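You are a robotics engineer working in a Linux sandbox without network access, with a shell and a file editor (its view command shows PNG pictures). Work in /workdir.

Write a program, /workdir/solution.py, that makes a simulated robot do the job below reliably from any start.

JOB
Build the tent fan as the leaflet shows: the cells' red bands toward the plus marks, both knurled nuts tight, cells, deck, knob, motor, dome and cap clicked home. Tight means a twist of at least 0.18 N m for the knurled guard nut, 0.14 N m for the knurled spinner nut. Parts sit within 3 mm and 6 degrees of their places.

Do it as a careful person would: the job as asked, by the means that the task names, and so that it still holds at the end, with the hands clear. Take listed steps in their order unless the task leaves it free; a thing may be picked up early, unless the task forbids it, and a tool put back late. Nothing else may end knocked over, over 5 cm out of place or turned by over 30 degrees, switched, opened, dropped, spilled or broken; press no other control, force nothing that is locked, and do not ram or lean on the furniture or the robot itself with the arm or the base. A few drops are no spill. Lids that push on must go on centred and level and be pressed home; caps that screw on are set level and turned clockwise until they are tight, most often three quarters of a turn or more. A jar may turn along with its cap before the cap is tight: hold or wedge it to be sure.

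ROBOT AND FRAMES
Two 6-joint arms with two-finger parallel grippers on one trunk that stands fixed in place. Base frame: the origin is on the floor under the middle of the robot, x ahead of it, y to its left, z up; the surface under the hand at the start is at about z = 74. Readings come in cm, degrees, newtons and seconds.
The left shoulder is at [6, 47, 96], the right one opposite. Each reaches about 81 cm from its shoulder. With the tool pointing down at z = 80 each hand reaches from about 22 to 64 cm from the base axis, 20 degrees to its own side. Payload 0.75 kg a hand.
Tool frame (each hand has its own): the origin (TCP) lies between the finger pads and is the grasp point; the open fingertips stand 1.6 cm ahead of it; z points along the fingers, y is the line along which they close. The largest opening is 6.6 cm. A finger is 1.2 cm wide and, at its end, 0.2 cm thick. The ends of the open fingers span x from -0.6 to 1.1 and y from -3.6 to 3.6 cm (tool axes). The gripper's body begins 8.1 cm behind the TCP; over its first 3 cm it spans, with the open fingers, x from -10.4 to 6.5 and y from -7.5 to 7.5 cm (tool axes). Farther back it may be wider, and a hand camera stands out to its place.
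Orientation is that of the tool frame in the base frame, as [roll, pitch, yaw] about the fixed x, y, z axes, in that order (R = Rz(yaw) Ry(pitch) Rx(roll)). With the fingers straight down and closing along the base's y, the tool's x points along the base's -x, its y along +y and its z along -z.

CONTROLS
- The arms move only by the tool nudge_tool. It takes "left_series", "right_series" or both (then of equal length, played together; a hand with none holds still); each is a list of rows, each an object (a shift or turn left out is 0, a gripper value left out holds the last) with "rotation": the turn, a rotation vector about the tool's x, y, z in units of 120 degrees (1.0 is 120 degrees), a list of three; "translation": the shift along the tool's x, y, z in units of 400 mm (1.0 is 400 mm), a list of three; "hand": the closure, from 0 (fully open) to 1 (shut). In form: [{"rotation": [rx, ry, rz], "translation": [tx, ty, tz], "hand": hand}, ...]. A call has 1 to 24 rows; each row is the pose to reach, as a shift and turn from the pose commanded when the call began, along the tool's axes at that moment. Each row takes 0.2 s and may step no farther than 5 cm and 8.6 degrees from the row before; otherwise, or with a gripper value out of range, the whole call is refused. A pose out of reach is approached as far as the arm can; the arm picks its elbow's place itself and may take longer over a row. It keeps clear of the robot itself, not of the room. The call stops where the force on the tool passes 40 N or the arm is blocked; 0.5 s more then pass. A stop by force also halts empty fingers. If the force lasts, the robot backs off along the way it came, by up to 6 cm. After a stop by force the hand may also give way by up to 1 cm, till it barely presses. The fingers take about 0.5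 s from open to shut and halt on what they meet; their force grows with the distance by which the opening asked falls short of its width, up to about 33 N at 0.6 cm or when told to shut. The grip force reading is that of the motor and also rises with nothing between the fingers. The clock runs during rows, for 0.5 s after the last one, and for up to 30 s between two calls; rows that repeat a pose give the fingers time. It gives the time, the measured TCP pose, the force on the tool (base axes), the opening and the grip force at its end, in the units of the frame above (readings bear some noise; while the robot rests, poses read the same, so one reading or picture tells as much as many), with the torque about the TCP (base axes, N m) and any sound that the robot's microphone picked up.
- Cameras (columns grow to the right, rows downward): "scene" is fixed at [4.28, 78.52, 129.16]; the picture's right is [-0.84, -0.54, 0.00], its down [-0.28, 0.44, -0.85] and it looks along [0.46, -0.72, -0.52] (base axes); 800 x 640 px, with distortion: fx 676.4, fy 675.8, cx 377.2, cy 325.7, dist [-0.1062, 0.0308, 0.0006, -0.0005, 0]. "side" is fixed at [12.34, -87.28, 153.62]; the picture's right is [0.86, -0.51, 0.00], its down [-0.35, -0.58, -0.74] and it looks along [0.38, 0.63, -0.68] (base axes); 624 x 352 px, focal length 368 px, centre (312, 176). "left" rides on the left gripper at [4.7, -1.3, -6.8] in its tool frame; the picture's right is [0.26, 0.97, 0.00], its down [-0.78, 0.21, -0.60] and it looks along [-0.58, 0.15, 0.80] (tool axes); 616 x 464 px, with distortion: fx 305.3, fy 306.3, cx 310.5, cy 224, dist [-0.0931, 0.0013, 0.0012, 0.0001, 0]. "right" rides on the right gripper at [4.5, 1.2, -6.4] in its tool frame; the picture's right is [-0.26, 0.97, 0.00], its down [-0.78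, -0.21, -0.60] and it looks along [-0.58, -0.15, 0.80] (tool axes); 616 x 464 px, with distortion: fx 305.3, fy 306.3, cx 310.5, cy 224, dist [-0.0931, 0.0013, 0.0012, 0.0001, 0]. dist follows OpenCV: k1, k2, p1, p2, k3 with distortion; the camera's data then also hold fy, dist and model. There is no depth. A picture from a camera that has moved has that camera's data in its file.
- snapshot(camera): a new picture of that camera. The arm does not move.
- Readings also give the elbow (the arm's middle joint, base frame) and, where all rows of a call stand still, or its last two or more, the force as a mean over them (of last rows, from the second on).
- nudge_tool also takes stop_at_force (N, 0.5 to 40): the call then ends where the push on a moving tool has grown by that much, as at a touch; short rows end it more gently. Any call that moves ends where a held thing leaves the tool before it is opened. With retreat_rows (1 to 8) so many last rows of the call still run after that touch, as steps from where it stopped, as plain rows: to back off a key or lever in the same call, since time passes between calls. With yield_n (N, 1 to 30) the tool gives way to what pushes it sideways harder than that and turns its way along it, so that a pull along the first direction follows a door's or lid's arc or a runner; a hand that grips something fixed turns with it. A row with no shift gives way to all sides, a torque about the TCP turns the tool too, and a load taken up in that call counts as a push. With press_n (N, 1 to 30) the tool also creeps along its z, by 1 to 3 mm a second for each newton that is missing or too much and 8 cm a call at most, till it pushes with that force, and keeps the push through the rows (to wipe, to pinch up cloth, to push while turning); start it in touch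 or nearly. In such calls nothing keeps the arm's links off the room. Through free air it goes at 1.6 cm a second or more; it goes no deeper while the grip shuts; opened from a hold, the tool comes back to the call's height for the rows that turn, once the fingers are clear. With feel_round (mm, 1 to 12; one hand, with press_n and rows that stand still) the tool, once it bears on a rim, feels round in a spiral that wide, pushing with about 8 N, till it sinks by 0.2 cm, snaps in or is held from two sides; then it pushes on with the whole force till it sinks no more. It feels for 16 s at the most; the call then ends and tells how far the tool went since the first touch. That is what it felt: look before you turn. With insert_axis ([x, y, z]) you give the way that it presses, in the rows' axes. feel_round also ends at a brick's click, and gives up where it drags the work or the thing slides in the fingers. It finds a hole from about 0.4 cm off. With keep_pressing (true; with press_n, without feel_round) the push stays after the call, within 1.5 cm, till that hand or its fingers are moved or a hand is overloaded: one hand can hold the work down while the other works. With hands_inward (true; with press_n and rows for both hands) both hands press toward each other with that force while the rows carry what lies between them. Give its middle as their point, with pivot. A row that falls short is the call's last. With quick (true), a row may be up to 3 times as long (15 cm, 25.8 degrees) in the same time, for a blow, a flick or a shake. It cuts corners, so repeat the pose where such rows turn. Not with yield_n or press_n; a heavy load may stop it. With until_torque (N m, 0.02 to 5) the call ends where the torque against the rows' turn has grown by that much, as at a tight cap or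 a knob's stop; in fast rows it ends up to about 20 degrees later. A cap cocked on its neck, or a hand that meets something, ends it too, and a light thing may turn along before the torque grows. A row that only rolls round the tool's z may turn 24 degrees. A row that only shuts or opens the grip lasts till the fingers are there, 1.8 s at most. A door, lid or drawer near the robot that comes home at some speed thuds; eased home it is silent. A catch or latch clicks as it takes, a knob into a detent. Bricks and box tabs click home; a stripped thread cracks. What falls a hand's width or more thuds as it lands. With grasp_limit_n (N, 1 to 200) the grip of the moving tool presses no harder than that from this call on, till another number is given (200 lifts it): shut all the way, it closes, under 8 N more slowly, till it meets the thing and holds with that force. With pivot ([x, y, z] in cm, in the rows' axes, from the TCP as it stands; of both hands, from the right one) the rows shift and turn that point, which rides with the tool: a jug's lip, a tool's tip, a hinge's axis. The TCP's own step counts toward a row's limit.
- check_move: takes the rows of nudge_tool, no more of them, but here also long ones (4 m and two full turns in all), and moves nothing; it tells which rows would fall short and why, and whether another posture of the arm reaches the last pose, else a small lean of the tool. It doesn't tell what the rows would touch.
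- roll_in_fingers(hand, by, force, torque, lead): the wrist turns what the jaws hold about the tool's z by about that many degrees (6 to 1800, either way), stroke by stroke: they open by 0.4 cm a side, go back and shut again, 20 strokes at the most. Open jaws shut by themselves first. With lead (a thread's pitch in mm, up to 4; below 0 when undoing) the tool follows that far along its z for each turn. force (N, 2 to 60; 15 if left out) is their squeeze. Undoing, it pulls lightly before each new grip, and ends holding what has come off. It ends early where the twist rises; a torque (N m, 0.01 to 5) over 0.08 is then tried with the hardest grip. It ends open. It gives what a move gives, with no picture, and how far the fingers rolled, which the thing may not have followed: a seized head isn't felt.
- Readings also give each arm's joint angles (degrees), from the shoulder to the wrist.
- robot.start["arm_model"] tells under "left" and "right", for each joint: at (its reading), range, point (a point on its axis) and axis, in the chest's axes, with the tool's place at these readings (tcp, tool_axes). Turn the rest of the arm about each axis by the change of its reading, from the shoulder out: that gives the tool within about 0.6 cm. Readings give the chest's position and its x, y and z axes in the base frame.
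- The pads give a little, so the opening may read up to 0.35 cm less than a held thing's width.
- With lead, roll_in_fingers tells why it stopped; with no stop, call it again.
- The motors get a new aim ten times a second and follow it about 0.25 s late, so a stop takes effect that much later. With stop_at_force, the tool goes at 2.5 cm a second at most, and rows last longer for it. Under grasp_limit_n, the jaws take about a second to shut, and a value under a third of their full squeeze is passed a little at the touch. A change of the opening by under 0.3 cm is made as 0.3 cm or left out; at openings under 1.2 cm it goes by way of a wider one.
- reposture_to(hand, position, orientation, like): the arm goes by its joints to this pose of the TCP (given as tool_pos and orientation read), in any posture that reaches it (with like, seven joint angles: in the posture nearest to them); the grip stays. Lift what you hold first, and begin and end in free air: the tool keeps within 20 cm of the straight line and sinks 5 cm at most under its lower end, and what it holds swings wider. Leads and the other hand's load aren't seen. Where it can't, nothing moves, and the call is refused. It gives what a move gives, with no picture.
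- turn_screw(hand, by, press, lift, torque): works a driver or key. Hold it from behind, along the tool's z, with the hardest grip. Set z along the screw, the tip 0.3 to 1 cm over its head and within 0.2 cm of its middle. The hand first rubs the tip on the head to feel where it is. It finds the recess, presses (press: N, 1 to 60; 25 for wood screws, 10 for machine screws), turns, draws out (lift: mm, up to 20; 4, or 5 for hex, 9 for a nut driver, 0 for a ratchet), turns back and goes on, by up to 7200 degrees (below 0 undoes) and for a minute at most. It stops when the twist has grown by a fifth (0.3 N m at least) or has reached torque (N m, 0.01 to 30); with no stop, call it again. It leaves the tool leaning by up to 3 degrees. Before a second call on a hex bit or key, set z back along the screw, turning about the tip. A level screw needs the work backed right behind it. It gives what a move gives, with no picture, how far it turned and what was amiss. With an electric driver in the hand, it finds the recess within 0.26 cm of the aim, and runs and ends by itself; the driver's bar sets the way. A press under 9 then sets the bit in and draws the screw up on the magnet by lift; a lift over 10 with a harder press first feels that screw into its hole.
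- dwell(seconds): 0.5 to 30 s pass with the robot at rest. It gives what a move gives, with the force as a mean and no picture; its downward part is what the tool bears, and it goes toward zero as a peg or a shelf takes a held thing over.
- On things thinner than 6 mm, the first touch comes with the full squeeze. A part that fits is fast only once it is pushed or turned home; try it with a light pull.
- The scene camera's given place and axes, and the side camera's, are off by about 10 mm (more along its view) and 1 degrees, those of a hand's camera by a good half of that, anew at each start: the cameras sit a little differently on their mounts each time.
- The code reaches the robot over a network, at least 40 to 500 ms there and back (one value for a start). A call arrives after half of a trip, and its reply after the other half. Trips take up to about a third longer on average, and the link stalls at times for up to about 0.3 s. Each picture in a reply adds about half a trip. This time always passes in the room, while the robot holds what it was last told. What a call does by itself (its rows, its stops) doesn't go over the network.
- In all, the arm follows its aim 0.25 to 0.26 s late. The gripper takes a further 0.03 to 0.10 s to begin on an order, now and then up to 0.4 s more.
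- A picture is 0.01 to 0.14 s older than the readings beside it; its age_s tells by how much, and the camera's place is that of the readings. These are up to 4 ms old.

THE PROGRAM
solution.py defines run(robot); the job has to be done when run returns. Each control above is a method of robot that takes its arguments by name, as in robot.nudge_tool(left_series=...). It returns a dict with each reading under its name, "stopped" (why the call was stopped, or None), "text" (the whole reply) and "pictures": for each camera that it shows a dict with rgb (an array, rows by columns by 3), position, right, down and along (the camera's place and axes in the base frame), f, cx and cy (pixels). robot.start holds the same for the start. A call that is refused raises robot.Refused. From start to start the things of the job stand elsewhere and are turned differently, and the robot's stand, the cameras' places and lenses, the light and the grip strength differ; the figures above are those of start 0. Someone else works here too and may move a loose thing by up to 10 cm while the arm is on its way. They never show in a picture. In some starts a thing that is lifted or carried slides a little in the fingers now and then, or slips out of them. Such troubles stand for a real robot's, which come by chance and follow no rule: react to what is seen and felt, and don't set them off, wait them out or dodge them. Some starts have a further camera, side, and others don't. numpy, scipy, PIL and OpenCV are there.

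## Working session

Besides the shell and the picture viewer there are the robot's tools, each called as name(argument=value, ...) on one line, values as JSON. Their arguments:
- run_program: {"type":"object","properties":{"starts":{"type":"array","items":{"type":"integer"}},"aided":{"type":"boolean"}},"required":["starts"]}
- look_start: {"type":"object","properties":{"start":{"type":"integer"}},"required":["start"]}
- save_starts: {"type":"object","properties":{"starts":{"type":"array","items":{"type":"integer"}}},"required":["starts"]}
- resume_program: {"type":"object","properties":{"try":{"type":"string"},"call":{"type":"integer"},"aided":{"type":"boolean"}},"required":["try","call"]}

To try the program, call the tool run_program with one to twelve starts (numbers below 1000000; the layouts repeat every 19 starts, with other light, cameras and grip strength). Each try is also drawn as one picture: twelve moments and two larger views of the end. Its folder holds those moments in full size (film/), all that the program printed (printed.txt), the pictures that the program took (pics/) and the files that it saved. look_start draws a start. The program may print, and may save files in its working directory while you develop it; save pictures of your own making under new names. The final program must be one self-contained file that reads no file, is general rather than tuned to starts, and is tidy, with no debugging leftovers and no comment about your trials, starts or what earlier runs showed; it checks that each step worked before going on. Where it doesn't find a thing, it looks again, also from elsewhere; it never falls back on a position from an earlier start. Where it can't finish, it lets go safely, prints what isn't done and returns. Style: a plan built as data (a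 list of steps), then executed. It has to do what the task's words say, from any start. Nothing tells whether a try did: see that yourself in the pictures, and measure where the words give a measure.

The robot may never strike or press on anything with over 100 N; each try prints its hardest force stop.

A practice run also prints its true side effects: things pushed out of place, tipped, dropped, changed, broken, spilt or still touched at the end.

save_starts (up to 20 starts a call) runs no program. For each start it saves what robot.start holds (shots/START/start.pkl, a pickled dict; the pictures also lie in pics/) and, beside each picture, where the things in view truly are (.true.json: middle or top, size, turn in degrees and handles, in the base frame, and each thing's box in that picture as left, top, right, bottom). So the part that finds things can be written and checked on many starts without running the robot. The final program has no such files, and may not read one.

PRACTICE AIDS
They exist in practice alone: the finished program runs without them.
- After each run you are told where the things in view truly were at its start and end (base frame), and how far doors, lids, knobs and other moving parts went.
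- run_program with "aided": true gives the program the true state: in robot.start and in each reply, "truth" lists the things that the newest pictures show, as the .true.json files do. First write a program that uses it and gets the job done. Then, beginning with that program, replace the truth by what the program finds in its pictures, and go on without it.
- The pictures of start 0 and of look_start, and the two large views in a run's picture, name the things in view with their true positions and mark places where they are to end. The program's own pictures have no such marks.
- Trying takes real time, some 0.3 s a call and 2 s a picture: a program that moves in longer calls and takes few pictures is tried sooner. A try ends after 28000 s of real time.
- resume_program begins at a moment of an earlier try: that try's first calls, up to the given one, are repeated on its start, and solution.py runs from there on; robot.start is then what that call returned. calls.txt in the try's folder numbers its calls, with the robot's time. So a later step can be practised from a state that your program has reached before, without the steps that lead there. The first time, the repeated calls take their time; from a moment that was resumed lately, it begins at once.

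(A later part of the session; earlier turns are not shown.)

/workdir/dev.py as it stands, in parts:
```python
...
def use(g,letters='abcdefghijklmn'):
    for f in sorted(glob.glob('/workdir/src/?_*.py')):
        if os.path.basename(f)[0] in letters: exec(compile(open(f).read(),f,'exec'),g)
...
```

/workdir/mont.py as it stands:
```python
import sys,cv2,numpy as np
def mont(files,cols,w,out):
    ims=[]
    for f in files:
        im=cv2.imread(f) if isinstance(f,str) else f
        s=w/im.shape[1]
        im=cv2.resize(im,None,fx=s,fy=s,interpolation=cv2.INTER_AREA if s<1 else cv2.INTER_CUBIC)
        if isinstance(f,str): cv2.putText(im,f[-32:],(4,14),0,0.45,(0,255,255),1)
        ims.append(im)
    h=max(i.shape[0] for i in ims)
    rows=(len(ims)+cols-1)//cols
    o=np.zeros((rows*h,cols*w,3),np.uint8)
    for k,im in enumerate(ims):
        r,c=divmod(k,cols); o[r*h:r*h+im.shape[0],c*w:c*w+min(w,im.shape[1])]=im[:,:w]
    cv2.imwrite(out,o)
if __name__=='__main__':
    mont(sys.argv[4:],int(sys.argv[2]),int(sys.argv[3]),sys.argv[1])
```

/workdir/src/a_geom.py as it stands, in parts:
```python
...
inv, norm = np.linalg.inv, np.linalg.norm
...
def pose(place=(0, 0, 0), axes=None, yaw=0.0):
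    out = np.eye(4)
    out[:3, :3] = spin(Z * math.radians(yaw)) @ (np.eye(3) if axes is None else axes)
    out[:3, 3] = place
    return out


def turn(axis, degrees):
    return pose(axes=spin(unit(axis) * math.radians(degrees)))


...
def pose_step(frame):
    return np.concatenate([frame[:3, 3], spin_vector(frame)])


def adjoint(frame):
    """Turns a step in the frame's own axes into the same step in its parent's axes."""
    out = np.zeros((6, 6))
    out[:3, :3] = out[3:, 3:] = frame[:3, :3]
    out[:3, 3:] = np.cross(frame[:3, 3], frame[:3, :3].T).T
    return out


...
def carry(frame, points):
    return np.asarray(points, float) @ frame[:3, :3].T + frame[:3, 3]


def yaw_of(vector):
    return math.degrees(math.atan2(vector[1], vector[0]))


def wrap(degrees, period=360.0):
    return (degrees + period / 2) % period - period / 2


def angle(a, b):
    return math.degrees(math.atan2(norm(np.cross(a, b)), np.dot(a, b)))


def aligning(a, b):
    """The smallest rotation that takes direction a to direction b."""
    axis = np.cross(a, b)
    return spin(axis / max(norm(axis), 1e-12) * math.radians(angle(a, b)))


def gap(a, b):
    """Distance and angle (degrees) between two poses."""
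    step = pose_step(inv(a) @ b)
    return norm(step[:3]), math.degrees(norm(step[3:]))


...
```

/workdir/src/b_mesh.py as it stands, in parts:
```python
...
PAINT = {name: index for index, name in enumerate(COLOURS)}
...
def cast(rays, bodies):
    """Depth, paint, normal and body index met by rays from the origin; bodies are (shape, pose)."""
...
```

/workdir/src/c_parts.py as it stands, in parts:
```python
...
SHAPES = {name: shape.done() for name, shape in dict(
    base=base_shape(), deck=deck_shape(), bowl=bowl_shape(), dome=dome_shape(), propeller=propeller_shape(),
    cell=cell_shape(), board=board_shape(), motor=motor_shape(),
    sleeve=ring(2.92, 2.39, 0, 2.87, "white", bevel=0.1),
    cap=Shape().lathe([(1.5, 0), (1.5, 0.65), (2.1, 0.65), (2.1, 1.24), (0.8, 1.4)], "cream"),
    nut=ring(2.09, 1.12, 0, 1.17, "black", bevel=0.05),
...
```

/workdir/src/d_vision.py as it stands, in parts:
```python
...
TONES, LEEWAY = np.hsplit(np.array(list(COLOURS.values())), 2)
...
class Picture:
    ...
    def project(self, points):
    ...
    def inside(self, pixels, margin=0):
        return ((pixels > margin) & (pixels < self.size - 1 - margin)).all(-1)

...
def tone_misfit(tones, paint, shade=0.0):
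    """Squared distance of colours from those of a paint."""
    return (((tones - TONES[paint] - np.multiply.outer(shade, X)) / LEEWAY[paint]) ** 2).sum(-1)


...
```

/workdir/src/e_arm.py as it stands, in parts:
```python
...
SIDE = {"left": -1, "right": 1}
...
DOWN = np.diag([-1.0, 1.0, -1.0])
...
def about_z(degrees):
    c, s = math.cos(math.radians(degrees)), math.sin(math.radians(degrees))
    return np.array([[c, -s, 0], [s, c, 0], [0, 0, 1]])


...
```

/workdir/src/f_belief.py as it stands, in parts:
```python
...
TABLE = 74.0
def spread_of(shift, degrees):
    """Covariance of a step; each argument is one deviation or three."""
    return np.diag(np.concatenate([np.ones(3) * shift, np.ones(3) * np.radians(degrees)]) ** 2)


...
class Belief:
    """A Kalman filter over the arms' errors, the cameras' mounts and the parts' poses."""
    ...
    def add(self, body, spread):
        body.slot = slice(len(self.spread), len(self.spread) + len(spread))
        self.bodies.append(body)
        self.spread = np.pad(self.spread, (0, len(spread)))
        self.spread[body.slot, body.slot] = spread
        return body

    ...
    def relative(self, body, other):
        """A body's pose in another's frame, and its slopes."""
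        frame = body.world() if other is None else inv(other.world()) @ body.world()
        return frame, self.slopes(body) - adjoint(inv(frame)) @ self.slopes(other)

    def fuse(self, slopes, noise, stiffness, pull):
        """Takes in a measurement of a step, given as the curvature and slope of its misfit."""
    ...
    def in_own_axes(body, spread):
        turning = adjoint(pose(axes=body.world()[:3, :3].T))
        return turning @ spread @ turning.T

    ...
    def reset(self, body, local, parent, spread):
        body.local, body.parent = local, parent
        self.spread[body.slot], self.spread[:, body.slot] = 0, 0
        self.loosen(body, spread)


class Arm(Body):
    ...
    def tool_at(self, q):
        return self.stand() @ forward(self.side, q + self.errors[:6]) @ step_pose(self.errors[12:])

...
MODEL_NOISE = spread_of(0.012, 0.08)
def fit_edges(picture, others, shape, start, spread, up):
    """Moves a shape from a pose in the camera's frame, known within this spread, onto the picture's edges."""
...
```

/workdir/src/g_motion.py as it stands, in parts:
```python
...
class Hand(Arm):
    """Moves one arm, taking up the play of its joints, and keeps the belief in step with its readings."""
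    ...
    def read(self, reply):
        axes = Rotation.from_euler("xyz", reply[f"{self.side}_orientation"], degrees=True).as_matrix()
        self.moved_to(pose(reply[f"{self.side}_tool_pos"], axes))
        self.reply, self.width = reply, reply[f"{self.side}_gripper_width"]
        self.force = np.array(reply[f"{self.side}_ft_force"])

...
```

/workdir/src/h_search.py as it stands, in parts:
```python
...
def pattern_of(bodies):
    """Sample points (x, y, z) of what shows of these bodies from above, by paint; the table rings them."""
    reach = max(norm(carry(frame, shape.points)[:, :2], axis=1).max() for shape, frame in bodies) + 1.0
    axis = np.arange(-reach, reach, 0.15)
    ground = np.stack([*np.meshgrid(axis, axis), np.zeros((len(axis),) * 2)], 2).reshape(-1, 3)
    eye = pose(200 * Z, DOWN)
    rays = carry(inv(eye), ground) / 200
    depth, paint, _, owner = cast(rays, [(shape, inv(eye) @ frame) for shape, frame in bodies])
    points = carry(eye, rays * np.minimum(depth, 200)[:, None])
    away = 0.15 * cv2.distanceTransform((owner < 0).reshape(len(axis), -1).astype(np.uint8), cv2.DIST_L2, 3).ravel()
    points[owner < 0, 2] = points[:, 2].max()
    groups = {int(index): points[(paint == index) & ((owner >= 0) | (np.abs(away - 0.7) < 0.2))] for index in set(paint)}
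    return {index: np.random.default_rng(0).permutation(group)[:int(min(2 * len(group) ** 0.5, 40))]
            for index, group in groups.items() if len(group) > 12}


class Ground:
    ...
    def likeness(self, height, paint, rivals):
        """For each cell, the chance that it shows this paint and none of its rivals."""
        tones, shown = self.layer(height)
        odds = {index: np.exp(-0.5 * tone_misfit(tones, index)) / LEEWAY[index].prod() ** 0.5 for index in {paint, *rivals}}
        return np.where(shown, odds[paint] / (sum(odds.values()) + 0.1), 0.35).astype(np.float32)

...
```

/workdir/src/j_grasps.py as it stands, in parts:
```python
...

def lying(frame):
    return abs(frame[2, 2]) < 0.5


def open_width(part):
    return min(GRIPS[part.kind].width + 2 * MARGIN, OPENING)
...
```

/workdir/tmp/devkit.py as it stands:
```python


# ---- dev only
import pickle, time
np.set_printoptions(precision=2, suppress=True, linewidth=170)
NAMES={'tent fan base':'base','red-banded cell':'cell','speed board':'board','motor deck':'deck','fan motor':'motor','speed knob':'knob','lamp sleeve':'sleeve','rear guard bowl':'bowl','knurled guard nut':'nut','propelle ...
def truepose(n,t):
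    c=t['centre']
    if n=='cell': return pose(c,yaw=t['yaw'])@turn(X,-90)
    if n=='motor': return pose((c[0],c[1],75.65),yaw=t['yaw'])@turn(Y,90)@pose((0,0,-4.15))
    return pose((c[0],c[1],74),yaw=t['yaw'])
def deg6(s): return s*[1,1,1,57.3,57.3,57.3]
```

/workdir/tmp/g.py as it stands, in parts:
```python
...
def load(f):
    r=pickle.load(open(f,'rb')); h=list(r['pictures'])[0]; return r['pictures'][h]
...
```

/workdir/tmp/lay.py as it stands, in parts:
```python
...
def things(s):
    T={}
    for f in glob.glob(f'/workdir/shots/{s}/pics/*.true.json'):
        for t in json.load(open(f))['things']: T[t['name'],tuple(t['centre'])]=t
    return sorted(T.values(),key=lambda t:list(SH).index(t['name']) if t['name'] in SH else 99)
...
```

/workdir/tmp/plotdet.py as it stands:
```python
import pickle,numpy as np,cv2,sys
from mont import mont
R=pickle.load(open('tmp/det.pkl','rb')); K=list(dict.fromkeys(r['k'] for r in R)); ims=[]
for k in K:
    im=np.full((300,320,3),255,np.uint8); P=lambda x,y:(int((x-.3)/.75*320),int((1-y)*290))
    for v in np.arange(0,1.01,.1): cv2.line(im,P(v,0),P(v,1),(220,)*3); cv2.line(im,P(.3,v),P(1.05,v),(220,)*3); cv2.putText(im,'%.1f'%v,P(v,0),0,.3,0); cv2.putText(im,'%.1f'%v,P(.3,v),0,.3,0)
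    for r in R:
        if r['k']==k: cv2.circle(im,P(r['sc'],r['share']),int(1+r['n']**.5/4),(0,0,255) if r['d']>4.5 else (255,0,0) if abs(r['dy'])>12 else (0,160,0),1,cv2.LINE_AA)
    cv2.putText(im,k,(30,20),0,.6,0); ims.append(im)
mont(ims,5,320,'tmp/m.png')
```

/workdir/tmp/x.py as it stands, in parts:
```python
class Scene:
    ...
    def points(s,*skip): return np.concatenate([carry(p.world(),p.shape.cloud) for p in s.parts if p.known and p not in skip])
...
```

View /workdir/tmp/m.png

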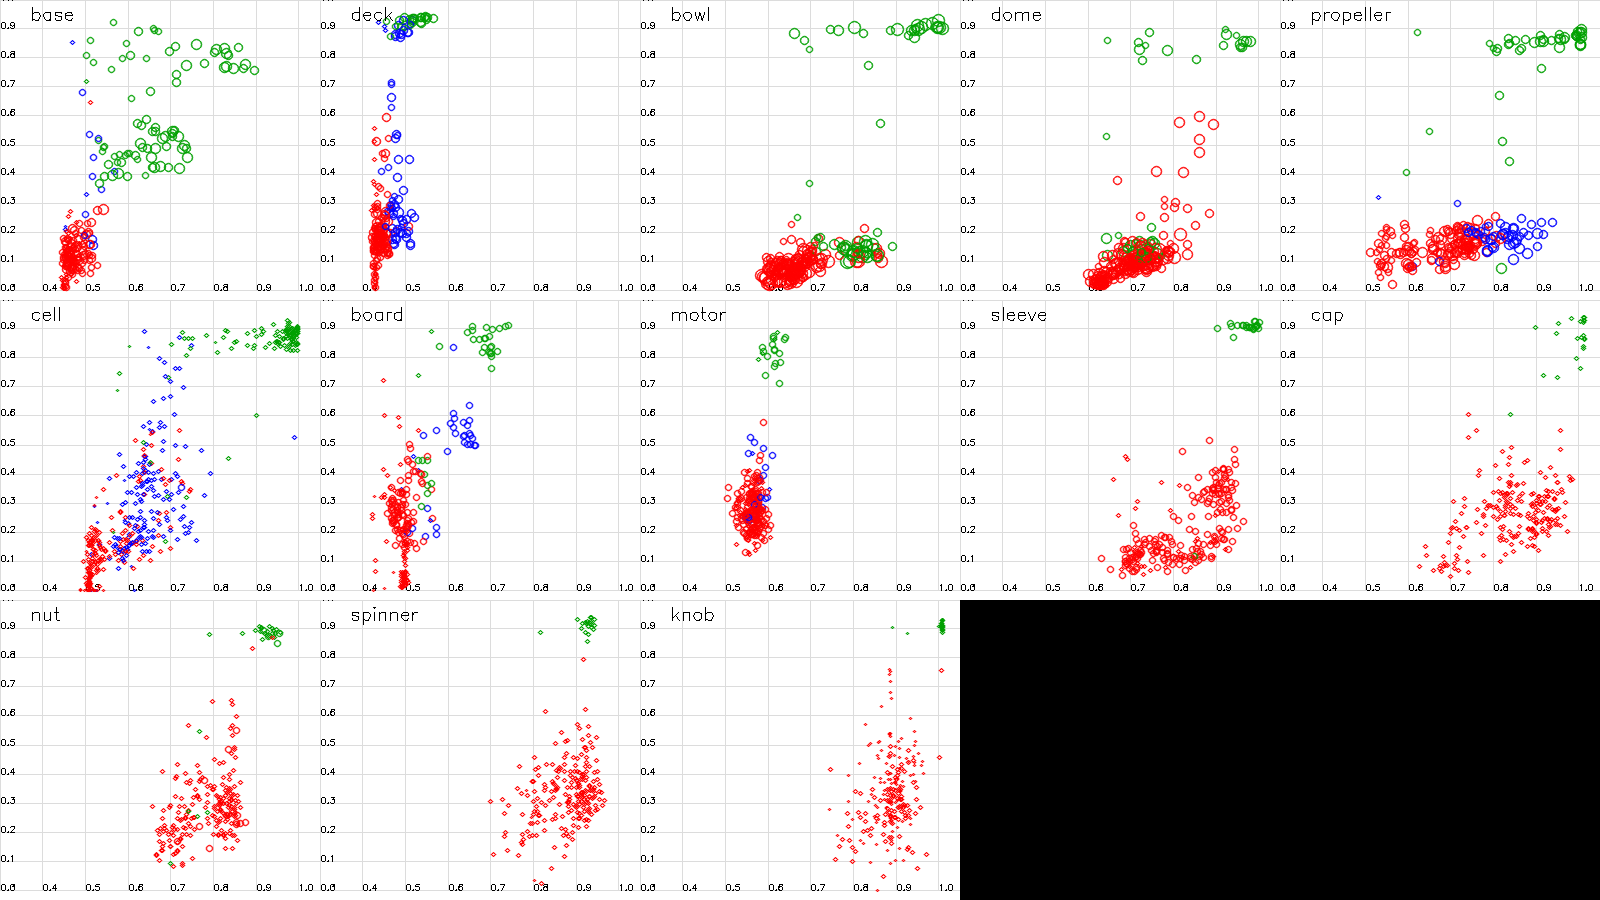

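```bash
cd /workdir && sed -i 's|(sum(odds.values()) + 0.1), 0.35)|(sum(odds.values()) + 1.5), 0.3)|' src/h_search.py && python3 - <<'EOF'
s=open('/workdir/src/h_search.py').read()
s=s.replace('''    points[owner < 0, 2] = points[:, 2].max()
''','''    points[owner < 0, 2], paint[paint == PAINT["finger"]] = points[:, 2].max(), PAINT["black"]
''')
open('/workdir/src/h_search.py','w').write(s)
EOF
./py tmp/det.py >/dev/null; ./py tmp/plotdet.py; cat > tmp/t.py <<'EOF'
from dev import *
R=pickle.load(open('tmp/det.pkl','rb'))
for r in R:
    if r['share']>0.68 and (r['d']>3.5 or (abs(r['dy'])>12 and r['k'] not in('deck',))): print(r['s'],r['i'],r['k'],'sc %.2f sh %.2f n %d d %.1f dy %.0f off %.0f'%(r['sc'],r['share'],r['n'],r['d'],r['dy'],r['off']),r['at'])
from collections import defaultdict
C=defaultdict(set)
for r in R:
    if r['share']>0.72 and r['d']<3.5 and abs(r['dy'])<12: C[r['s'],r['k'],r['id']].add(r['i'])
for s in range(10): print(s,len([k for k in C if k[0]==s]),[k[1] for k,v in C.items() if k[0]==s and len(v)==1])
EOF
./py tmp/t.py
```

```text
0 2 cell sc 0.49 sh 0.89 n 19 d 2.1 dy -180 off 35 [39.22 47.98 74.58]
0 11 cell sc 0.65 sh 0.84 n 28 d 3.3 dy 177 off 35 [31.26  8.05 74.95]
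0 13 knob sc 0.77 sh 0.69 n 12 d 18.5 dy -0 off 11 [ 63.38 -33.49  73.9 ]
1 12 cell sc 0.63 sh 0.70 n 25 d 1.9 dy -177 off 24 [65.19 -4.93 74.91]
2 0 cell sc 0.62 sh 0.87 n 32 d 1.7 dy -179 off 28 [34.7  31.78 74.73]
3 1 base sc 0.58 sh 0.69 n 185 d 3.7 dy -1 off 23 [51.34 -0.16 75.15]
3 3 cell sc 0.53 sh 0.69 n 21 d 4.3 dy -1 off 32 [30.18 29.37 74.76]
3 11 cell sc 0.58 sh 0.80 n 18 d 3.8 dy 177 off 28 [42.64 -0.44 74.84]
3 12 knob sc 0.78 sh 0.72 n 13 d 25.0 dy -0 off 4 [ 50.75 -10.89  73.96]
4 0 cell sc 0.59 sh 0.78 n 27 d 3.6 dy -180 off 27 [43.55 28.07 74.82]
4 0 knob sc 0.88 sh 0.76 n 19 d 4.6 dy -0 off 51 [ 42.59 -24.67  74.06]
4 0 knob sc 0.68 sh 0.77 n 8 d 18.2 dy -0 off 49 [ 55.16 -16.26  74.57]
4 12 knob sc 0.77 sh 0.75 n 11 d 16.6 dy 0 off 13 [ 56.41 -20.37  73.99]
4 14 board sc 0.39 sh 0.72 n 28 d 48.1 dy 111 off 37 [ 64.93 -31.79  74.33]
5 1 base sc 0.41 sh 0.85 n 39 d 2.3 dy -89 off 39 [ 57.11 -12.98  73.8 ]
5 2 cell sc 0.55 sh 0.89 n 19 d 2.7 dy 178 off 35 [43.47 26.22 75.39]
5 11 cell sc 0.61 sh 0.75 n 42 d 2.1 dy -179 off 34 [33.05  6.49 75.03]
6 1 cell sc 0.59 sh 0.74 n 31 d 4.4 dy 25 off 30 [39.58  0.7  75.25]
6 11 nut sc 0.82 sh 0.83 n 46 d 4.9 dy -0 off 44 [ 31.36 -46.57  73.79]
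6 12 board sc 0.65 sh 0.81 n 93 d 3.7 dy 7 off 29 [ 37.59 -23.14  73.07]
6 13 nut sc 0.86 sh 0.87 n 57 d 4.7 dy 0 off 45 [ 28.45 -49.67  73.75]
6 14 propeller sc 0.45 sh 0.83 n 34 d 3.8 dy 10 off 38 [ 46.75 -18.52  74.83]
7 11 cell sc 0.62 sh 0.76 n 29 d 3.1 dy 179 off 39 [32.44 11.43 74.96]
7 11 cell sc 0.55 sh 0.84 n 9 d 1.4 dy -13 off 50 [33.67 22.96 75.76]
7 11 board sc 0.56 sh 0.84 n 66 d 2.0 dy -179 off 12 [ 34.63 -22.69  74.17]
7 13 knob sc 0.77 sh 0.74 n 11 d 20.0 dy 0 off 17 [ 56.33 -28.99  73.92]
8 3 cell sc 0.62 sh 0.76 n 32 d 1.8 dy 179 off 31 [46.73 25.49 74.42]
8 12 knob sc 0.76 sh 0.68 n 12 d 26.5 dy 0 off 17 [ 42.76 -11.14  73.86]
9 0 nut sc 0.83 sh 0.86 n 53 d 3.6 dy -0 off 48 [ 39.68 -22.65  73.69]
9 0 spinner sc 0.86 sh 0.80 n 20 d 5.1 dy 0 off 53 [ 52.07 -26.44  74.4 ]
9 11 cell sc 0.61 sh 0.72 n 37 d 3.2 dy 180 off 44 [36.04 16.21 75.47]
0 15 ['dome']
1 16 ['spinner']
2 16 ['dome', 'cap']
3 16 ['deck', 'bowl', 'motor']
4 16 ['cell', 'spinner']
5 16 ['motor', 'cell', 'spinner', 'knob', 'nut']
6 16 ['motor', 'dome', 'nut']
7 16 ['deck']
8 16 ['cell']
9 16 ['dome', 'cap']
```

View /workdir/tmp/m.png

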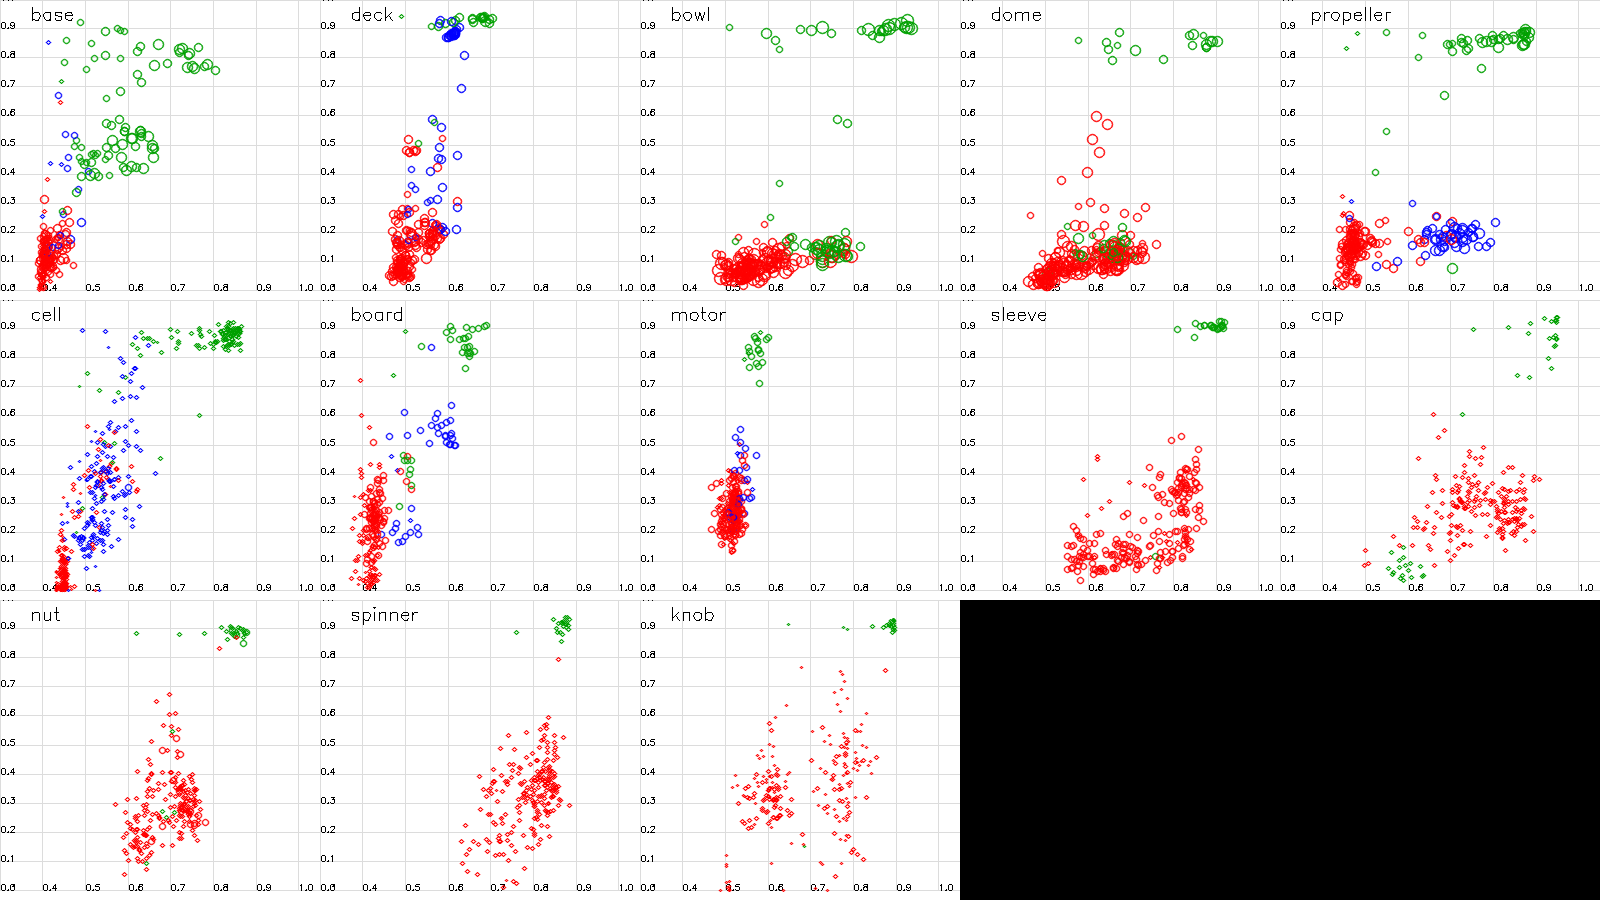

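```bash
cd /workdir && mv src/h_sight.py tmp/old_h_sight.py && cat > src/h_search.py <<'EOF'


# ---------------------------------------------------------------- searching a picture for parts

GRID = 0.3
HIDDEN = 9.0


def pattern_of(bodies):
    """Sample points of what shows of these bodies from above, by paint; the table rings them."""
    reach = max(norm(carry(frame, shape.points)[:, :2], axis=1).max() for shape, frame in bodies) + 1.0
    axis = np.arange(-reach, reach, 0.15)
    ground = np.stack([*np.meshgrid(axis, axis), np.zeros((len(axis),) * 2)], 2).reshape(-1, 3)
    eye = pose(200 * Z, DOWN)
    rays = carry(inv(eye), ground) / 200
    depth, paint, _, owner = cast(rays, [(shape, inv(eye) @ frame) for shape, frame in bodies])
    points = carry(eye, rays * np.minimum(depth, 200)[:, None])
    away = 0.15 * cv2.distanceTransform((owner < 0).reshape(len(axis), -1).astype(np.uint8), cv2.DIST_L2, 3).ravel()
    points[owner < 0, 2], paint[paint == PAINT["finger"]] = points[:, 2].max(), PAINT["black"]
    groups = {index: points[(paint == index) & ((owner >= 0) | (np.abs(away - 0.7) < 0.2))] for index in set(paint)}
    return {index: np.random.default_rng(0).permutation(group)[:int(min(2 * len(group) ** 0.5, 40))]
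            for index, group in groups.items() if len(group) > 12}


def likeness(tones, paint, rivals=()):
    """The chance that colours are those of this paint and none of its rivals'."""
    odds = {index: np.exp(-0.5 * tone_misfit(tones, index)) / LEEWAY[index].prod() ** 0.5 for index in {paint, *rivals}}
    return np.where(tones[..., 0] < HIDDEN, odds[paint] / (sum(odds.values()) + 1.5), 0.3).astype(np.float32)


class Ground:
    """A picture laid out over the table, without what some bodies hide."""

    def __init__(self, picture, camera, hiding):
        self.picture, self.back, self.layers = picture, inv(camera), {}
        reach = 1.3 * (camera[2, 3] - TABLE)
        self.cells = np.stack(np.meshgrid(*(np.arange(at - reach, at + reach, GRID) for at in camera[:2, 3])), 2)
        coarse = np.mgrid[2:picture.size[1]:4, 2:picture.size[0]:4][::-1].transpose(1, 2, 0)
        hidden = (cast(picture.rays(coarse), hiding)[3] >= 0).reshape(coarse.shape[:2]).astype(np.uint8)
        self.tones = picture.tones(cv2.GaussianBlur(picture.rgb, (0, 0), 0.7)).astype(np.float32)
        self.tones[cv2.resize(cv2.dilate(hidden, np.ones((3, 3))), picture.size) > 0] = HIDDEN

    def tones_at(self, points):
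        seen = carry(self.back, points)
        pixels = np.where(seen[..., 2:] > 0.55 * norm(seen, axis=-1, keepdims=True), self.picture.project(seen), -9)
        return cv2.remap(self.tones, pixels.astype(np.float32), None, cv2.INTER_NEAREST, borderValue=(HIDDEN,) * 3)

    def layer(self, height):
        if height not in self.layers:
            self.layers[height] = self.tones_at(np.insert(self.cells, 2, TABLE + height, 2))
        return self.layers[height]

    def in_the_open(self, pattern, frame):
        """Whether nearly all of a pattern is in sight there, and mostly with the table round it."""
        table = PAINT["table"]
        ring = carry(frame, [pattern[table], pattern[table] * (1, 1, 0)])
        inner = carry(frame, [np.concatenate([points for paint, points in pattern.items() if paint != table])])
        return ((self.tones_at(inner)[..., 0] < HIDDEN).mean() > 0.8
                and likeness(self.tones_at(ring), table, pattern).max(0).mean() > 0.5)

    def candidates(self, pattern, yaws, count):
        """The likeliest poses of a pattern on the table, each with its score."""
        pad, maps, (rows, columns) = int(12 / GRID), {}, self.cells.shape[:2]
        heights = {paint: np.round(points[:, 2] * 2) / 2 for paint, points in pattern.items()}
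        for paint in pattern:
            for height in set(heights[paint]):
                levels = (height, 0.0) if paint == PAINT["table"] else (height,)
                chance = np.max([likeness(self.layer(level), paint, pattern) for level in levels], 0)
                maps[paint, height] = np.pad(cv2.dilate(chance, np.ones((2, 2))), pad)
        scores, total = np.ones((len(yaws), rows, columns), np.float32), sum(map(len, pattern.values()))
        for score, yaw in zip(scores, yaws):
            for paint, points in pattern.items():
                cells = np.round(carry(turn(Z, yaw), points)[:, :2] / GRID + 0.5).astype(int) + pad
                hits = sum(maps[paint, height][y:y + rows, x:x + columns] for (x, y), height in zip(cells, heights[paint]))
                score *= (hits / len(points) + 0.02) ** (len(points) / total)
        found = []
        for _ in range(count):
            yaw, row, column = np.unravel_index(scores.argmax(), scores.shape)
            found.append((pose((*self.cells[row, column], TABLE), yaw=yaws[yaw]), scores[yaw, row, column]))
            alike = np.abs(wrap(yaws - yaws[yaw])) < 50
            scores[alike, max(row - 7, 0):row + 8, max(column - 7, 0):column + 8] = 0
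        return [(frame, score) for frame, score in found if self.in_the_open(pattern, frame)]


class Table:
    """Where things can be put down, and the leaflet or wall that leans back behind that."""

    CELLS = np.stack([*np.meshgrid(np.arange(110.0), np.arange(-90.0, 90)), np.full((180, 110), TABLE)], 2)

    def __init__(self, grounds):
        tones = np.array([ground.tones_at(self.CELLS) for ground in grounds])
        blue = (likeness(tones, PAINT["table"], [PAINT["grey"], PAINT["black"]]) > 0.6).any(0)
        white = (likeness(tones, PAINT["white"], [PAINT["table"]]) > 0.6).any(0) & ~blue
        blue, white = (cv2.morphologyEx(mask.astype(np.uint8), cv2.MORPH_OPEN, np.ones((size, size)))
                       for mask, size in ((blue, 3), (white, 2)))
        _, patches, sizes, _ = cv2.connectedComponentsWithStats(blue)
        top = np.isin(patches, 1 + np.flatnonzero(sizes[1:, cv2.CC_STAT_AREA] > 150)).astype(np.uint8)
        top = cv2.fillConvexPoly(top, cv2.convexHull(cv2.findNonZero(top)), 1)
        white[:, :60] = 0
        white &= cv2.erode(cv2.dilate(top, np.ones((1, 9))), np.ones((7, 1)))
        feet = np.array([self.CELLS[row, white[row].argmax()] for row in np.flatnonzero(white.any(1))]).reshape(-1, 3)
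        self.wall = np.concatenate([feet + (0.55 * height, 0, height) for height in range(24)])
        top[np.maximum.accumulate(cv2.dilate(white, np.ones((5, 3))), axis=1) > 0] = 0
        self.inset = cv2.distanceTransform(top, cv2.DIST_L2, 5)

    def room(self, place):
        """How far a place is from the top's edge and the leaflet."""
        return self.inset[round(place[1]) + 90, round(place[0])] - 1
EOF
cat > src/i_sight.py <<'EOF'


# ---------------------------------------------------------------- following the parts in pictures

GOOD_FIT = 0.55
SURE_FIT = 0.7
NUDGED = spread_of((0.3, 0.3, 0.01), (0.05, 0.05, 3.0))
SLID = spread_of(0.2, 3.0)
ANYWHERE = spread_of((3.0, 3.0, 0.02), (0.05, 0.05, 10.0))
# The turn about its own axis after which a part looks the same, and the ways that it can rest on the table.
PERIOD = dict(base=360, board=360, deck=360, motor=90, propeller=72, bowl=18, dome=18)
MOTOR_LYING = pose((-2.0, 0, 1.63)) @ turn(Y, 90)
RESTS = dict(cell=[pose(0.9 * Z) @ turn(X, -90)],
             motor=[MOTOR_LYING, pose(X) @ turn(Y, 15.5) @ pose(-X) @ MOTOR_LYING, pose()])


def lying(frame):
    return abs(frame[2, 2]) < 0.5


class Part(Body):
    """A part that lies on the table (no parent), is in a hand, or sits in the base."""

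    def __init__(self, kind):
        super().__init__(np.eye(4), None, SHAPES[kind])
        self.kind, self.period, self.rests = kind, PERIOD.get(kind, 5), RESTS.get(kind, [pose()])
        self.known, self.fitted, self.quality = False, False, 0.0

    def carrier(self):
        """The part that this one moves with."""
        return self.parent if self.fitted else self

    def middle(self):
        return carry(self.world(), self.shape.middle)

    def twins(self, frame):
        return [frame @ turn(Z, yaw) for yaw in range(0, 360, self.period)]

    def misplaced(self, frame):
        """Distance and angle from a pose, or from the twin of it that is nearest."""
        world = self.world()
        return min((gap(world, twin) for twin in self.twins(frame)), key=lambda apart: apart[1])

    def rest_on_table(self, belief, frame, spread):
        """Takes the part to rest on the table, in the way that is most like this pose."""
        rest = min(self.rests, key=lambda rest: abs(rest[2, 2] - frame[2, 2]))
        axes = aligning(frame[:3, 2], about_z(yaw_of(frame[:3, 2]) - yaw_of(rest[:3, 2])) @ rest[:3, 2]) @ frame[:3, :3]
        place = carry(frame, self.shape.middle) - axes @ self.shape.middle
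        belief.reset(self, pose((*place[:2], TABLE + rest[2, 3]), axes), None, spread)
        if lying(rest):
            belief.spread[self.slot, self.slot] += spread_of(0.03, (1.0, 1.0, 8.0))
        self.known, self.fitted = True, False


def evidence(fit, spread):
    """Log likelihood of a fit, for a body known within this spread."""
    mixing = np.eye(6) + fit.stiffness @ spread
    return 0.5 * (fit.pull @ spread @ np.linalg.solve(mixing, fit.pull) - np.linalg.slogdet(mixing)[1])


class View:
    """One picture of a hand's camera; the fingers and the known parts in it correct the belief."""

    def __init__(self, hand, parts):
        self.hand, self.belief, self.parts = hand, hand.belief, parts
        self.picture, self.q, self.fits = hand.snapshot(), hand.q, {}
        self.track(hand.fingers)
        for part in sorted(parts, key=lambda part: (part is not hand.load, -part.shape.radius)):
            if part.known and self.in_field(part):
                self.track(part)

    def in_field(self, part):
        middle = carry(inv(self.hand.camera.world()), part.middle())
        return middle[2] > 3 and norm(middle) < 55 and angle(middle, Z) < 60 and self.picture.inside(
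            self.picture.project(middle), -0.5 * part.shape.radius * self.picture.focal[0] / middle[2])

    def others(self, body):
        back = inv(self.hand.camera.world())
        bodies = [self.hand.fingers] + [part for part in self.parts if part.known]
        return [(other.shape, back @ other.world()) for other in bodies if other is not body]

    def fit(self, shape, frame, spread, others):
        return fit_edges(self.picture, others, shape, frame, spread, self.hand.camera.world()[2, :3])

    def track(self, body, leeway=1.0):
        """Fits a body; if the picture says that it has been moved, its old place is given up."""
        frame, slopes = self.belief.relative(body, self.hand.camera)
        still = moved = slopes @ self.belief.spread @ slopes.T + MODEL_NOISE
        if body is not self.hand.fingers:
            carrier = body.carrier()
            shift = self.belief.in_own_axes(carrier, leeway ** 2 * (SLID if carrier.parent else NUDGED))
            moved = still + slopes[:, carrier.slot] @ shift @ slopes[:, carrier.slot].T
        fit = self.fits[body] = self.fit(body.shape, frame, moved, self.others(body))
        if fit.share > GOOD_FIT:
            if evidence(fit, moved) > evidence(fit, still) + 6:
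                self.belief.spread[carrier.slot, carrier.slot] += shift
            self.belief.fuse(slopes, MODEL_NOISE, fit.stiffness, fit.pull)
        return fit.share > GOOD_FIT

    def shows(self, part, share=GOOD_FIT):
        return part in self.fits and self.fits[part].share > share

    def search(self, kinds):
        """Looks all over the picture for loose parts of these kinds, the large ones first."""
        camera = self.hand.camera.world()
        fingers = [(self.hand.fingers.shape, inv(camera) @ self.hand.local)]
        ground = Ground(self.picture, camera, fingers)
        for kind in sorted(kinds, key=lambda kind: -SHAPES[kind].radius):
            loose = [part for part in self.parts if part.kind == kind and part.parent is None]
            taken = [part.middle() for part in self.parts if part.kind != kind and self.shows(part, SURE_FIT)
                     and part.carrier().kind != kind and part.parent is not self.hand]
            for quality, marker, fit in self.finds(ground, loose, fingers) if loose else ():
                frame = self.hand.camera.world() @ fit.frame @ marker[1]
                middle = carry(frame, SHAPES[kind].middle)
                if loose and all(norm((middle - other)[:2]) > 1.9 for other in taken):
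                    taken.append(middle)
                    part = min(loose, key=lambda part: self.doubt(part, frame))
                    if self.doubt(part, frame) < 14 or quality > part.quality and not self.shows(part, SURE_FIT):
                        loose.remove(part)
                        self.adopt(part, frame, quality, marker[0] or part, fit)

    def finds(self, ground, loose, fingers):
        """Good fits of a kind of part, the best first; the base is told by its deck, once that is on."""
        part, found = loose[0], []
        members = [member for member in self.parts if member.parent is part]
        marker = next((member for member in members if member.kind == "deck"), None)
        for rest in part.rests:
            bodies = [(part.shape, rest)] + [(member.shape, rest @ member.local) for member in members]
            shape, offset = (marker.shape, rest @ marker.local) if marker else bodies[0]
            span = 360 if lying(rest) else part.period
            yaws = np.arange(0, span, max(min(span / 6, 12), 3) if span > 5 else 5)
            for frame, score in ground.candidates(pattern_of(bodies), yaws, 3 + len(loose)):
                turning = adjoint(pose(axes=(frame @ offset)[:3, :3].T))
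                spread = turning @ spread_of((0.3, 0.3, 0.5), (1.5, 1.5, 5.0)) @ turning.T
                others = fingers + [(other, ground.back @ frame @ place) for other, place in bodies if other is not shape]
                fit = self.fit(shape, ground.back @ frame @ offset, spread, others)
                if fit.share > SURE_FIT and fit.count >= 16:
                    found.append((fit.share + score, (marker, inv(offset) @ rest), fit))
        return sorted(found, key=lambda find: -find[0])

    def doubt(self, part, frame):
        """How unlikely it is that a find is this part."""
        if not part.known:
            return 9.0
        distance = norm((carry(frame, part.shape.middle) - part.middle())[:2])
        if distance > 2 and self.shows(part, SURE_FIT):
            return math.inf
        crossing = angle(frame[:3, 2], part.world()[:3, 2])
        return distance + min(crossing, 180 - crossing, 20) / 4

    def adopt(self, part, frame, quality, marker, fit):
        distance, degrees = part.misplaced(frame)
        if part.known and distance < 1.0 and degrees < 10 and self.shows(marker, SURE_FIT):
            part.quality = max(part.quality, quality)
            return
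        part.rest_on_table(self.belief, frame, ANYWHERE)
        expected, slopes = self.belief.relative(marker, self.hand.camera)
        self.belief.fuse(slopes, MODEL_NOISE, fit.stiffness, fit.stiffness @ pose_step(inv(expected) @ fit.frame))
        part.quality, self.fits[marker] = quality, fit

    def ground(self):
        """The table as this picture shows it, by what is known now."""
        camera = self.hand.tool_at(self.q) @ self.hand.camera.local
        bodies = [(part.shape, inv(camera) @ part.world()) for part in self.parts if part.known]
        return Ground(self.picture, camera, bodies + [(self.hand.fingers.shape, inv(self.hand.camera.local))])
EOF
git init -q 2>/dev/null; mv src/i_room.py src/j_room.py; mv src/j_grasps.py src/k_grasps.py
python3 - <<'EOF'
s=open('/workdir/src/k_grasps.py').read()
s=s.replace('''def lying(frame):
    return abs(frame[2, 2]) < 0.5


''','')
open('/workdir/src/k_grasps.py','w').write(s)
EOF
rm -rf .git
cat > tmp/sv.py <<'EOF'
from dev import *
from lay import things
use(globals(),'abcdefghijk'); exec(open('tmp/devkit.py').read())
KINDS=['base']+['cell']*4+'board deck knob motor sleeve bowl nut propeller spinner dome cap'.split()
class Fake:
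    def __init__(s,n): s.start=pickle.load(open(f'shots/{n}/start.pkl','rb'))
    def snapshot(s,camera): return dict(pictures={camera:s.next})
def one(s):
    R=Fake(s); B=Belief(); H={h:Hand(R,B,h) for h in SIDE}; parts=[B.add(Part(k),np.zeros((6,6))) for k in KINDS]; V=[]; t0=time.time()
    for e in pickle.load(open(f'runs/007_start{s}/log.pkl','rb')):
        if e[0]=='snap' and e[2]=='survey':
            p=dict(e[3]); p['rgb']=cv2.imdecode(p['rgb'],1); R.next=p; h=H[e[1]]; h.width=e[4][e[1]+'_gripper_width']
            v=View(h,parts); v.search(set(KINDS)); V.append(v)
    T=Table([v.ground() for v in V]); TH=[(NAMES[t['name']],truepose(NAMES[t['name']],t)) for t in things(s)]; out=[]
    for k,t in TH:
        c=[p for p in parts if p.kind==k and p.known]
        d,a=min((p.misplaced(t) for p in c),default=(99,0))
        if d>0.8 or a>(15 if k=='motor' else 4): out.append(f'{k} {d:.1f} {a:.0f}')
    print(s,'%.0f s'%(time.time()-t0),sum(p.known for p in parts),out,flush=True)
    im=cv2.resize(cv2.cvtColor((T.inset>0)*np.uint8(120)+np.minimum(T.inset*8,130).astype(np.uint8),8),None,fx=3,fy=3,interpolation=0)
    for pts,c in [(T.wall[T.wall[:,2]<74.5],(0,0,255))]+[(carry(p.world(),p.shape.cloud),(0,120,0)) for p in parts if p.known]:
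        for x,y,z in pts: im[int((y+90.5)*3),int((x+.5)*3)]=c
    return im[30:-30,30:][::-1]
if __name__=='__main__':
    from multiprocessing import Pool
    mont(Pool(2).map(one,range(10)),5,300,'tmp/m.png')
EOF
./py tmp/sv.py
```

```text
0 18 s 14 ['board 0.8 1', 'knob 99.0 0', 'sleeve 99.0 0', 'nut 0.9 1', 'spinner 0.9 1', 'dome 1.0 1', 'cap 0.8 0']
2 20 s 16 []
1 19 s 16 ['deck 0.5 90']
3 19 s 15 ['knob 99.0 0']
4 20 s 16 []
6 20 s 16 ['propeller 0.8 1', 'dome 0.9 0']
5 20 s 16 []
7 21 s 15 ['knob 99.0 0']
8 19 s 15 ['base 99.0 0', 'cell 3.9 5', 'cell 2.3 4', 'cell 1.0 3', 'board 2.9 5', 'motor 4.3 3', 'knob 1.1 1', 'nut 1.8 1', 'propeller 2.2 4', 'spinner 3.3 2', 'dome 2.6 4', 'cap 1.8 1']
9 19 s 16 []
```

View /workdir/tmp/m.png

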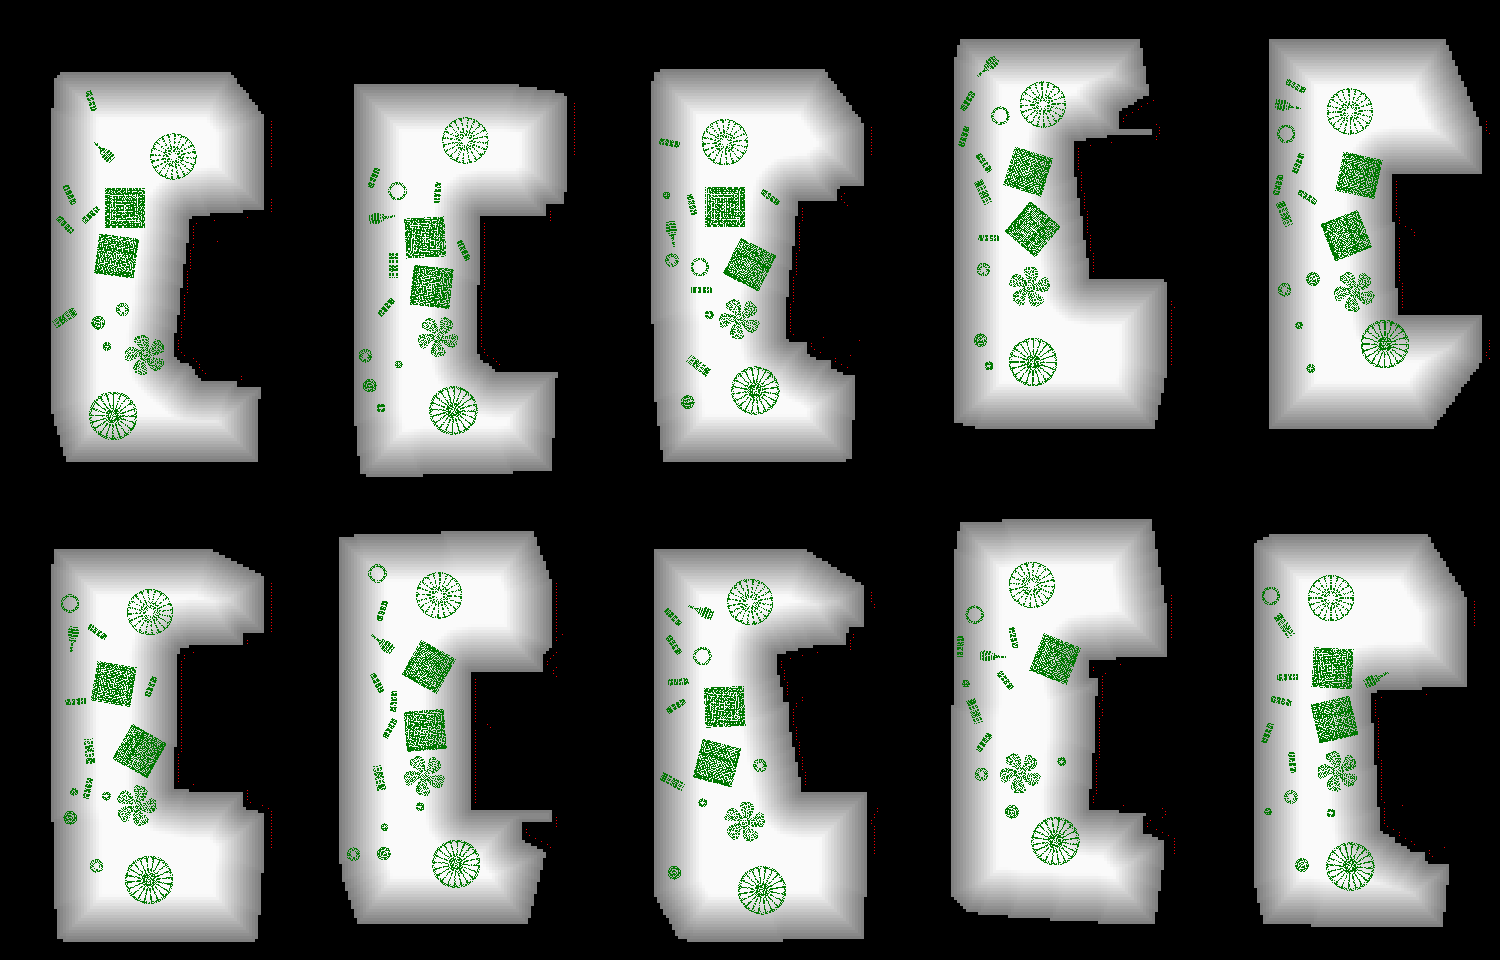

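```bash
cd /workdir && cat > tmp/t.py <<'EOF'
from sv import *
s=int(sys.argv[1])
R=Fake(s); B=Belief(); H={h:Hand(R,B,h) for h in SIDE}; parts=[B.add(Part(k),np.zeros((6,6))) for k in KINDS]; ims=[]
TH=[(NAMES[t['name']],truepose(NAMES[t['name']],t)) for t in things(s)]
def err(p): return min((p.misplaced(t) for k,t in TH if k==p.kind))
for e in pickle.load(open(f'runs/007_start{s}/log.pkl','rb')):
    if e[0]=='snap' and e[2]=='survey':
        p=dict(e[3]); p['rgb']=cv2.imdecode(p['rgb'],1); R.next=p; h=H[e[1]]; h.width=e[4][e[1]+'_gripper_width']
        v=View(h,parts); print(e[1],'track',' '.join(f"{getattr(b,'kind','fin')[:3]} {f.share:.2f}/{f.count}" for b,f in v.fits.items())); old=dict(v.fits)
        v.search(set(KINDS)); print('   new',' '.join(f"{b.kind[:3]} {f.share:.2f}/{f.count}" for b,f in v.fits.items() if old.get(b) is not f))
        print('   err',' '.join(f"{p.kind[:3]} {err(p)[0]:.1f}/{err(p)[1]:.0f}" for p in parts if p.known),h.errors[:6]); ims.append(p['rgb'][:,:,::-1].copy())
mont(ims,4,400,'tmp/m.png')
EOF
./py tmp/t.py 8
```

```text
left track fin 0.76/323
   new dec 0.93/174 mot 0.86/80 boa 0.87/126 cel 0.89/51 cel 0.89/40 cel 0.85/52 cel 0.84/49 nut 0.88/56
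   err cel 0.2/2 cel 0.0/1 cel 0.4/1 cel 0.1/2 boa 0.3/1 dec 0.3/1 mot 0.1/2 nut 0.4/1 [-0.03 -0.07 -0.03  1.07  0.18  0.13]
left track fin 0.88/306 dec 0.92/247 mot 0.77/92 boa 0.75/55 cel 0.90/54 cel 0.83/18 cel 0.00/0
   new kno 0.92/21
   err cel 0.4/2 cel 0.1/2 cel 0.5/1 cel 0.3/2 boa 0.4/1 dec 0.5/1 kno 0.3/1 mot 0.2/1 nut 0.6/2 [-0.07  0.03  0.12  1.31 -0.09 -0.11]
left track fin 0.90/306 dec 0.92/80 cel 0.81/28 cel 0.87/30
   new bow 0.92/450 sle 0.90/94
   err cel 0.5/2 cel 0.3/2 cel 0.6/1 cel 0.5/1 boa 0.5/1 dec 0.6/0 kno 0.4/1 mot 0.4/1 sle 0.3/1 bow 0.5/0 nut 0.7/1 [-0.02  0.12 -0.14  1.43 -0.29  0.11]
left track fin 0.86/297 dec 0.90/101 bow 0.90/315 cel 0.89/58 sle 0.91/92
   new 
   err cel 0.5/2 cel 0.4/2 cel 0.6/1 cel 0.5/1 boa 0.5/1 dec 0.6/0 kno 0.4/1 mot 0.4/1 sle 0.3/0 bow 0.5/0 nut 0.7/1 [-0.06  0.17 -0.04  1.41 -0.4   0.08]
right track fin 0.85/317 dec 0.00/0 mot 0.65/26 boa 0.15/88 cel 0.05/54 cel 0.51/55 cel 0.07/16 nut 0.89/48
   new mot 0.83/65 boa 0.84/120 cel 0.82/49 cel 0.86/50 pro 0.88/275 spi 0.92/24
   err cel 3.5/7 cel 0.3/3 cel 1.5/5 cel 0.3/1 boa 2.4/6 dec 0.4/0 kno 0.3/1 mot 4.3/5 sle 0.2/1 bow 0.3/1 nut 0.5/1 pro 1.2/6 spi 2.7/1 [-0.87 -0.09 -0.04 -0.53 -0.78 -1.13]
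right track fin 0.80/288 pro 0.88/232 cel 0.89/47 nut 0.88/70 spi 0.93/17
   new dom 0.81/221
   err cel 3.9/6 cel 0.7/3 cel 2.1/5 cel 0.4/1 boa 2.9/5 dec 0.7/1 kno 0.8/1 mot 4.4/3 sle 0.3/2 bow 0.2/2 nut 1.4/1 pro 1.9/4 spi 3.0/2 dom 2.2/4 [-2.19  0.02 -0.3  -0.77 -0.29 -3.65]
right track fin 0.90/294 dom 0.85/382
   new cap 0.73/42
   err cel 3.9/5 cel 0.9/3 cel 2.3/4 cel 0.6/1 boa 2.9/5 dec 0.7/1 kno 1.1/1 mot 4.3/3 sle 0.6/2 bow 0.2/2 nut 1.7/1 pro 2.2/4 spi 3.2/2 dom 2.5/4 cap 1.8/2 [-2.54 -0.14  0.02 -1.39  0.24 -4.12]
right track fin 0.84/286 dom 0.85/11 cap 0.87/47
   new 
   err cel 3.9/5 cel 1.0/3 cel 2.3/4 cel 0.6/1 boa 2.9/5 dec 0.7/1 kno 1.1/1 mot 4.3/3 sle 0.7/2 bow 0.2/2 nut 1.8/1 pro 2.2/4 spi 3.3/2 dom 2.6/4 cap 1.8/1 [-2.63 -0.18  0.32 -1.4   0.08 -4.39]
```

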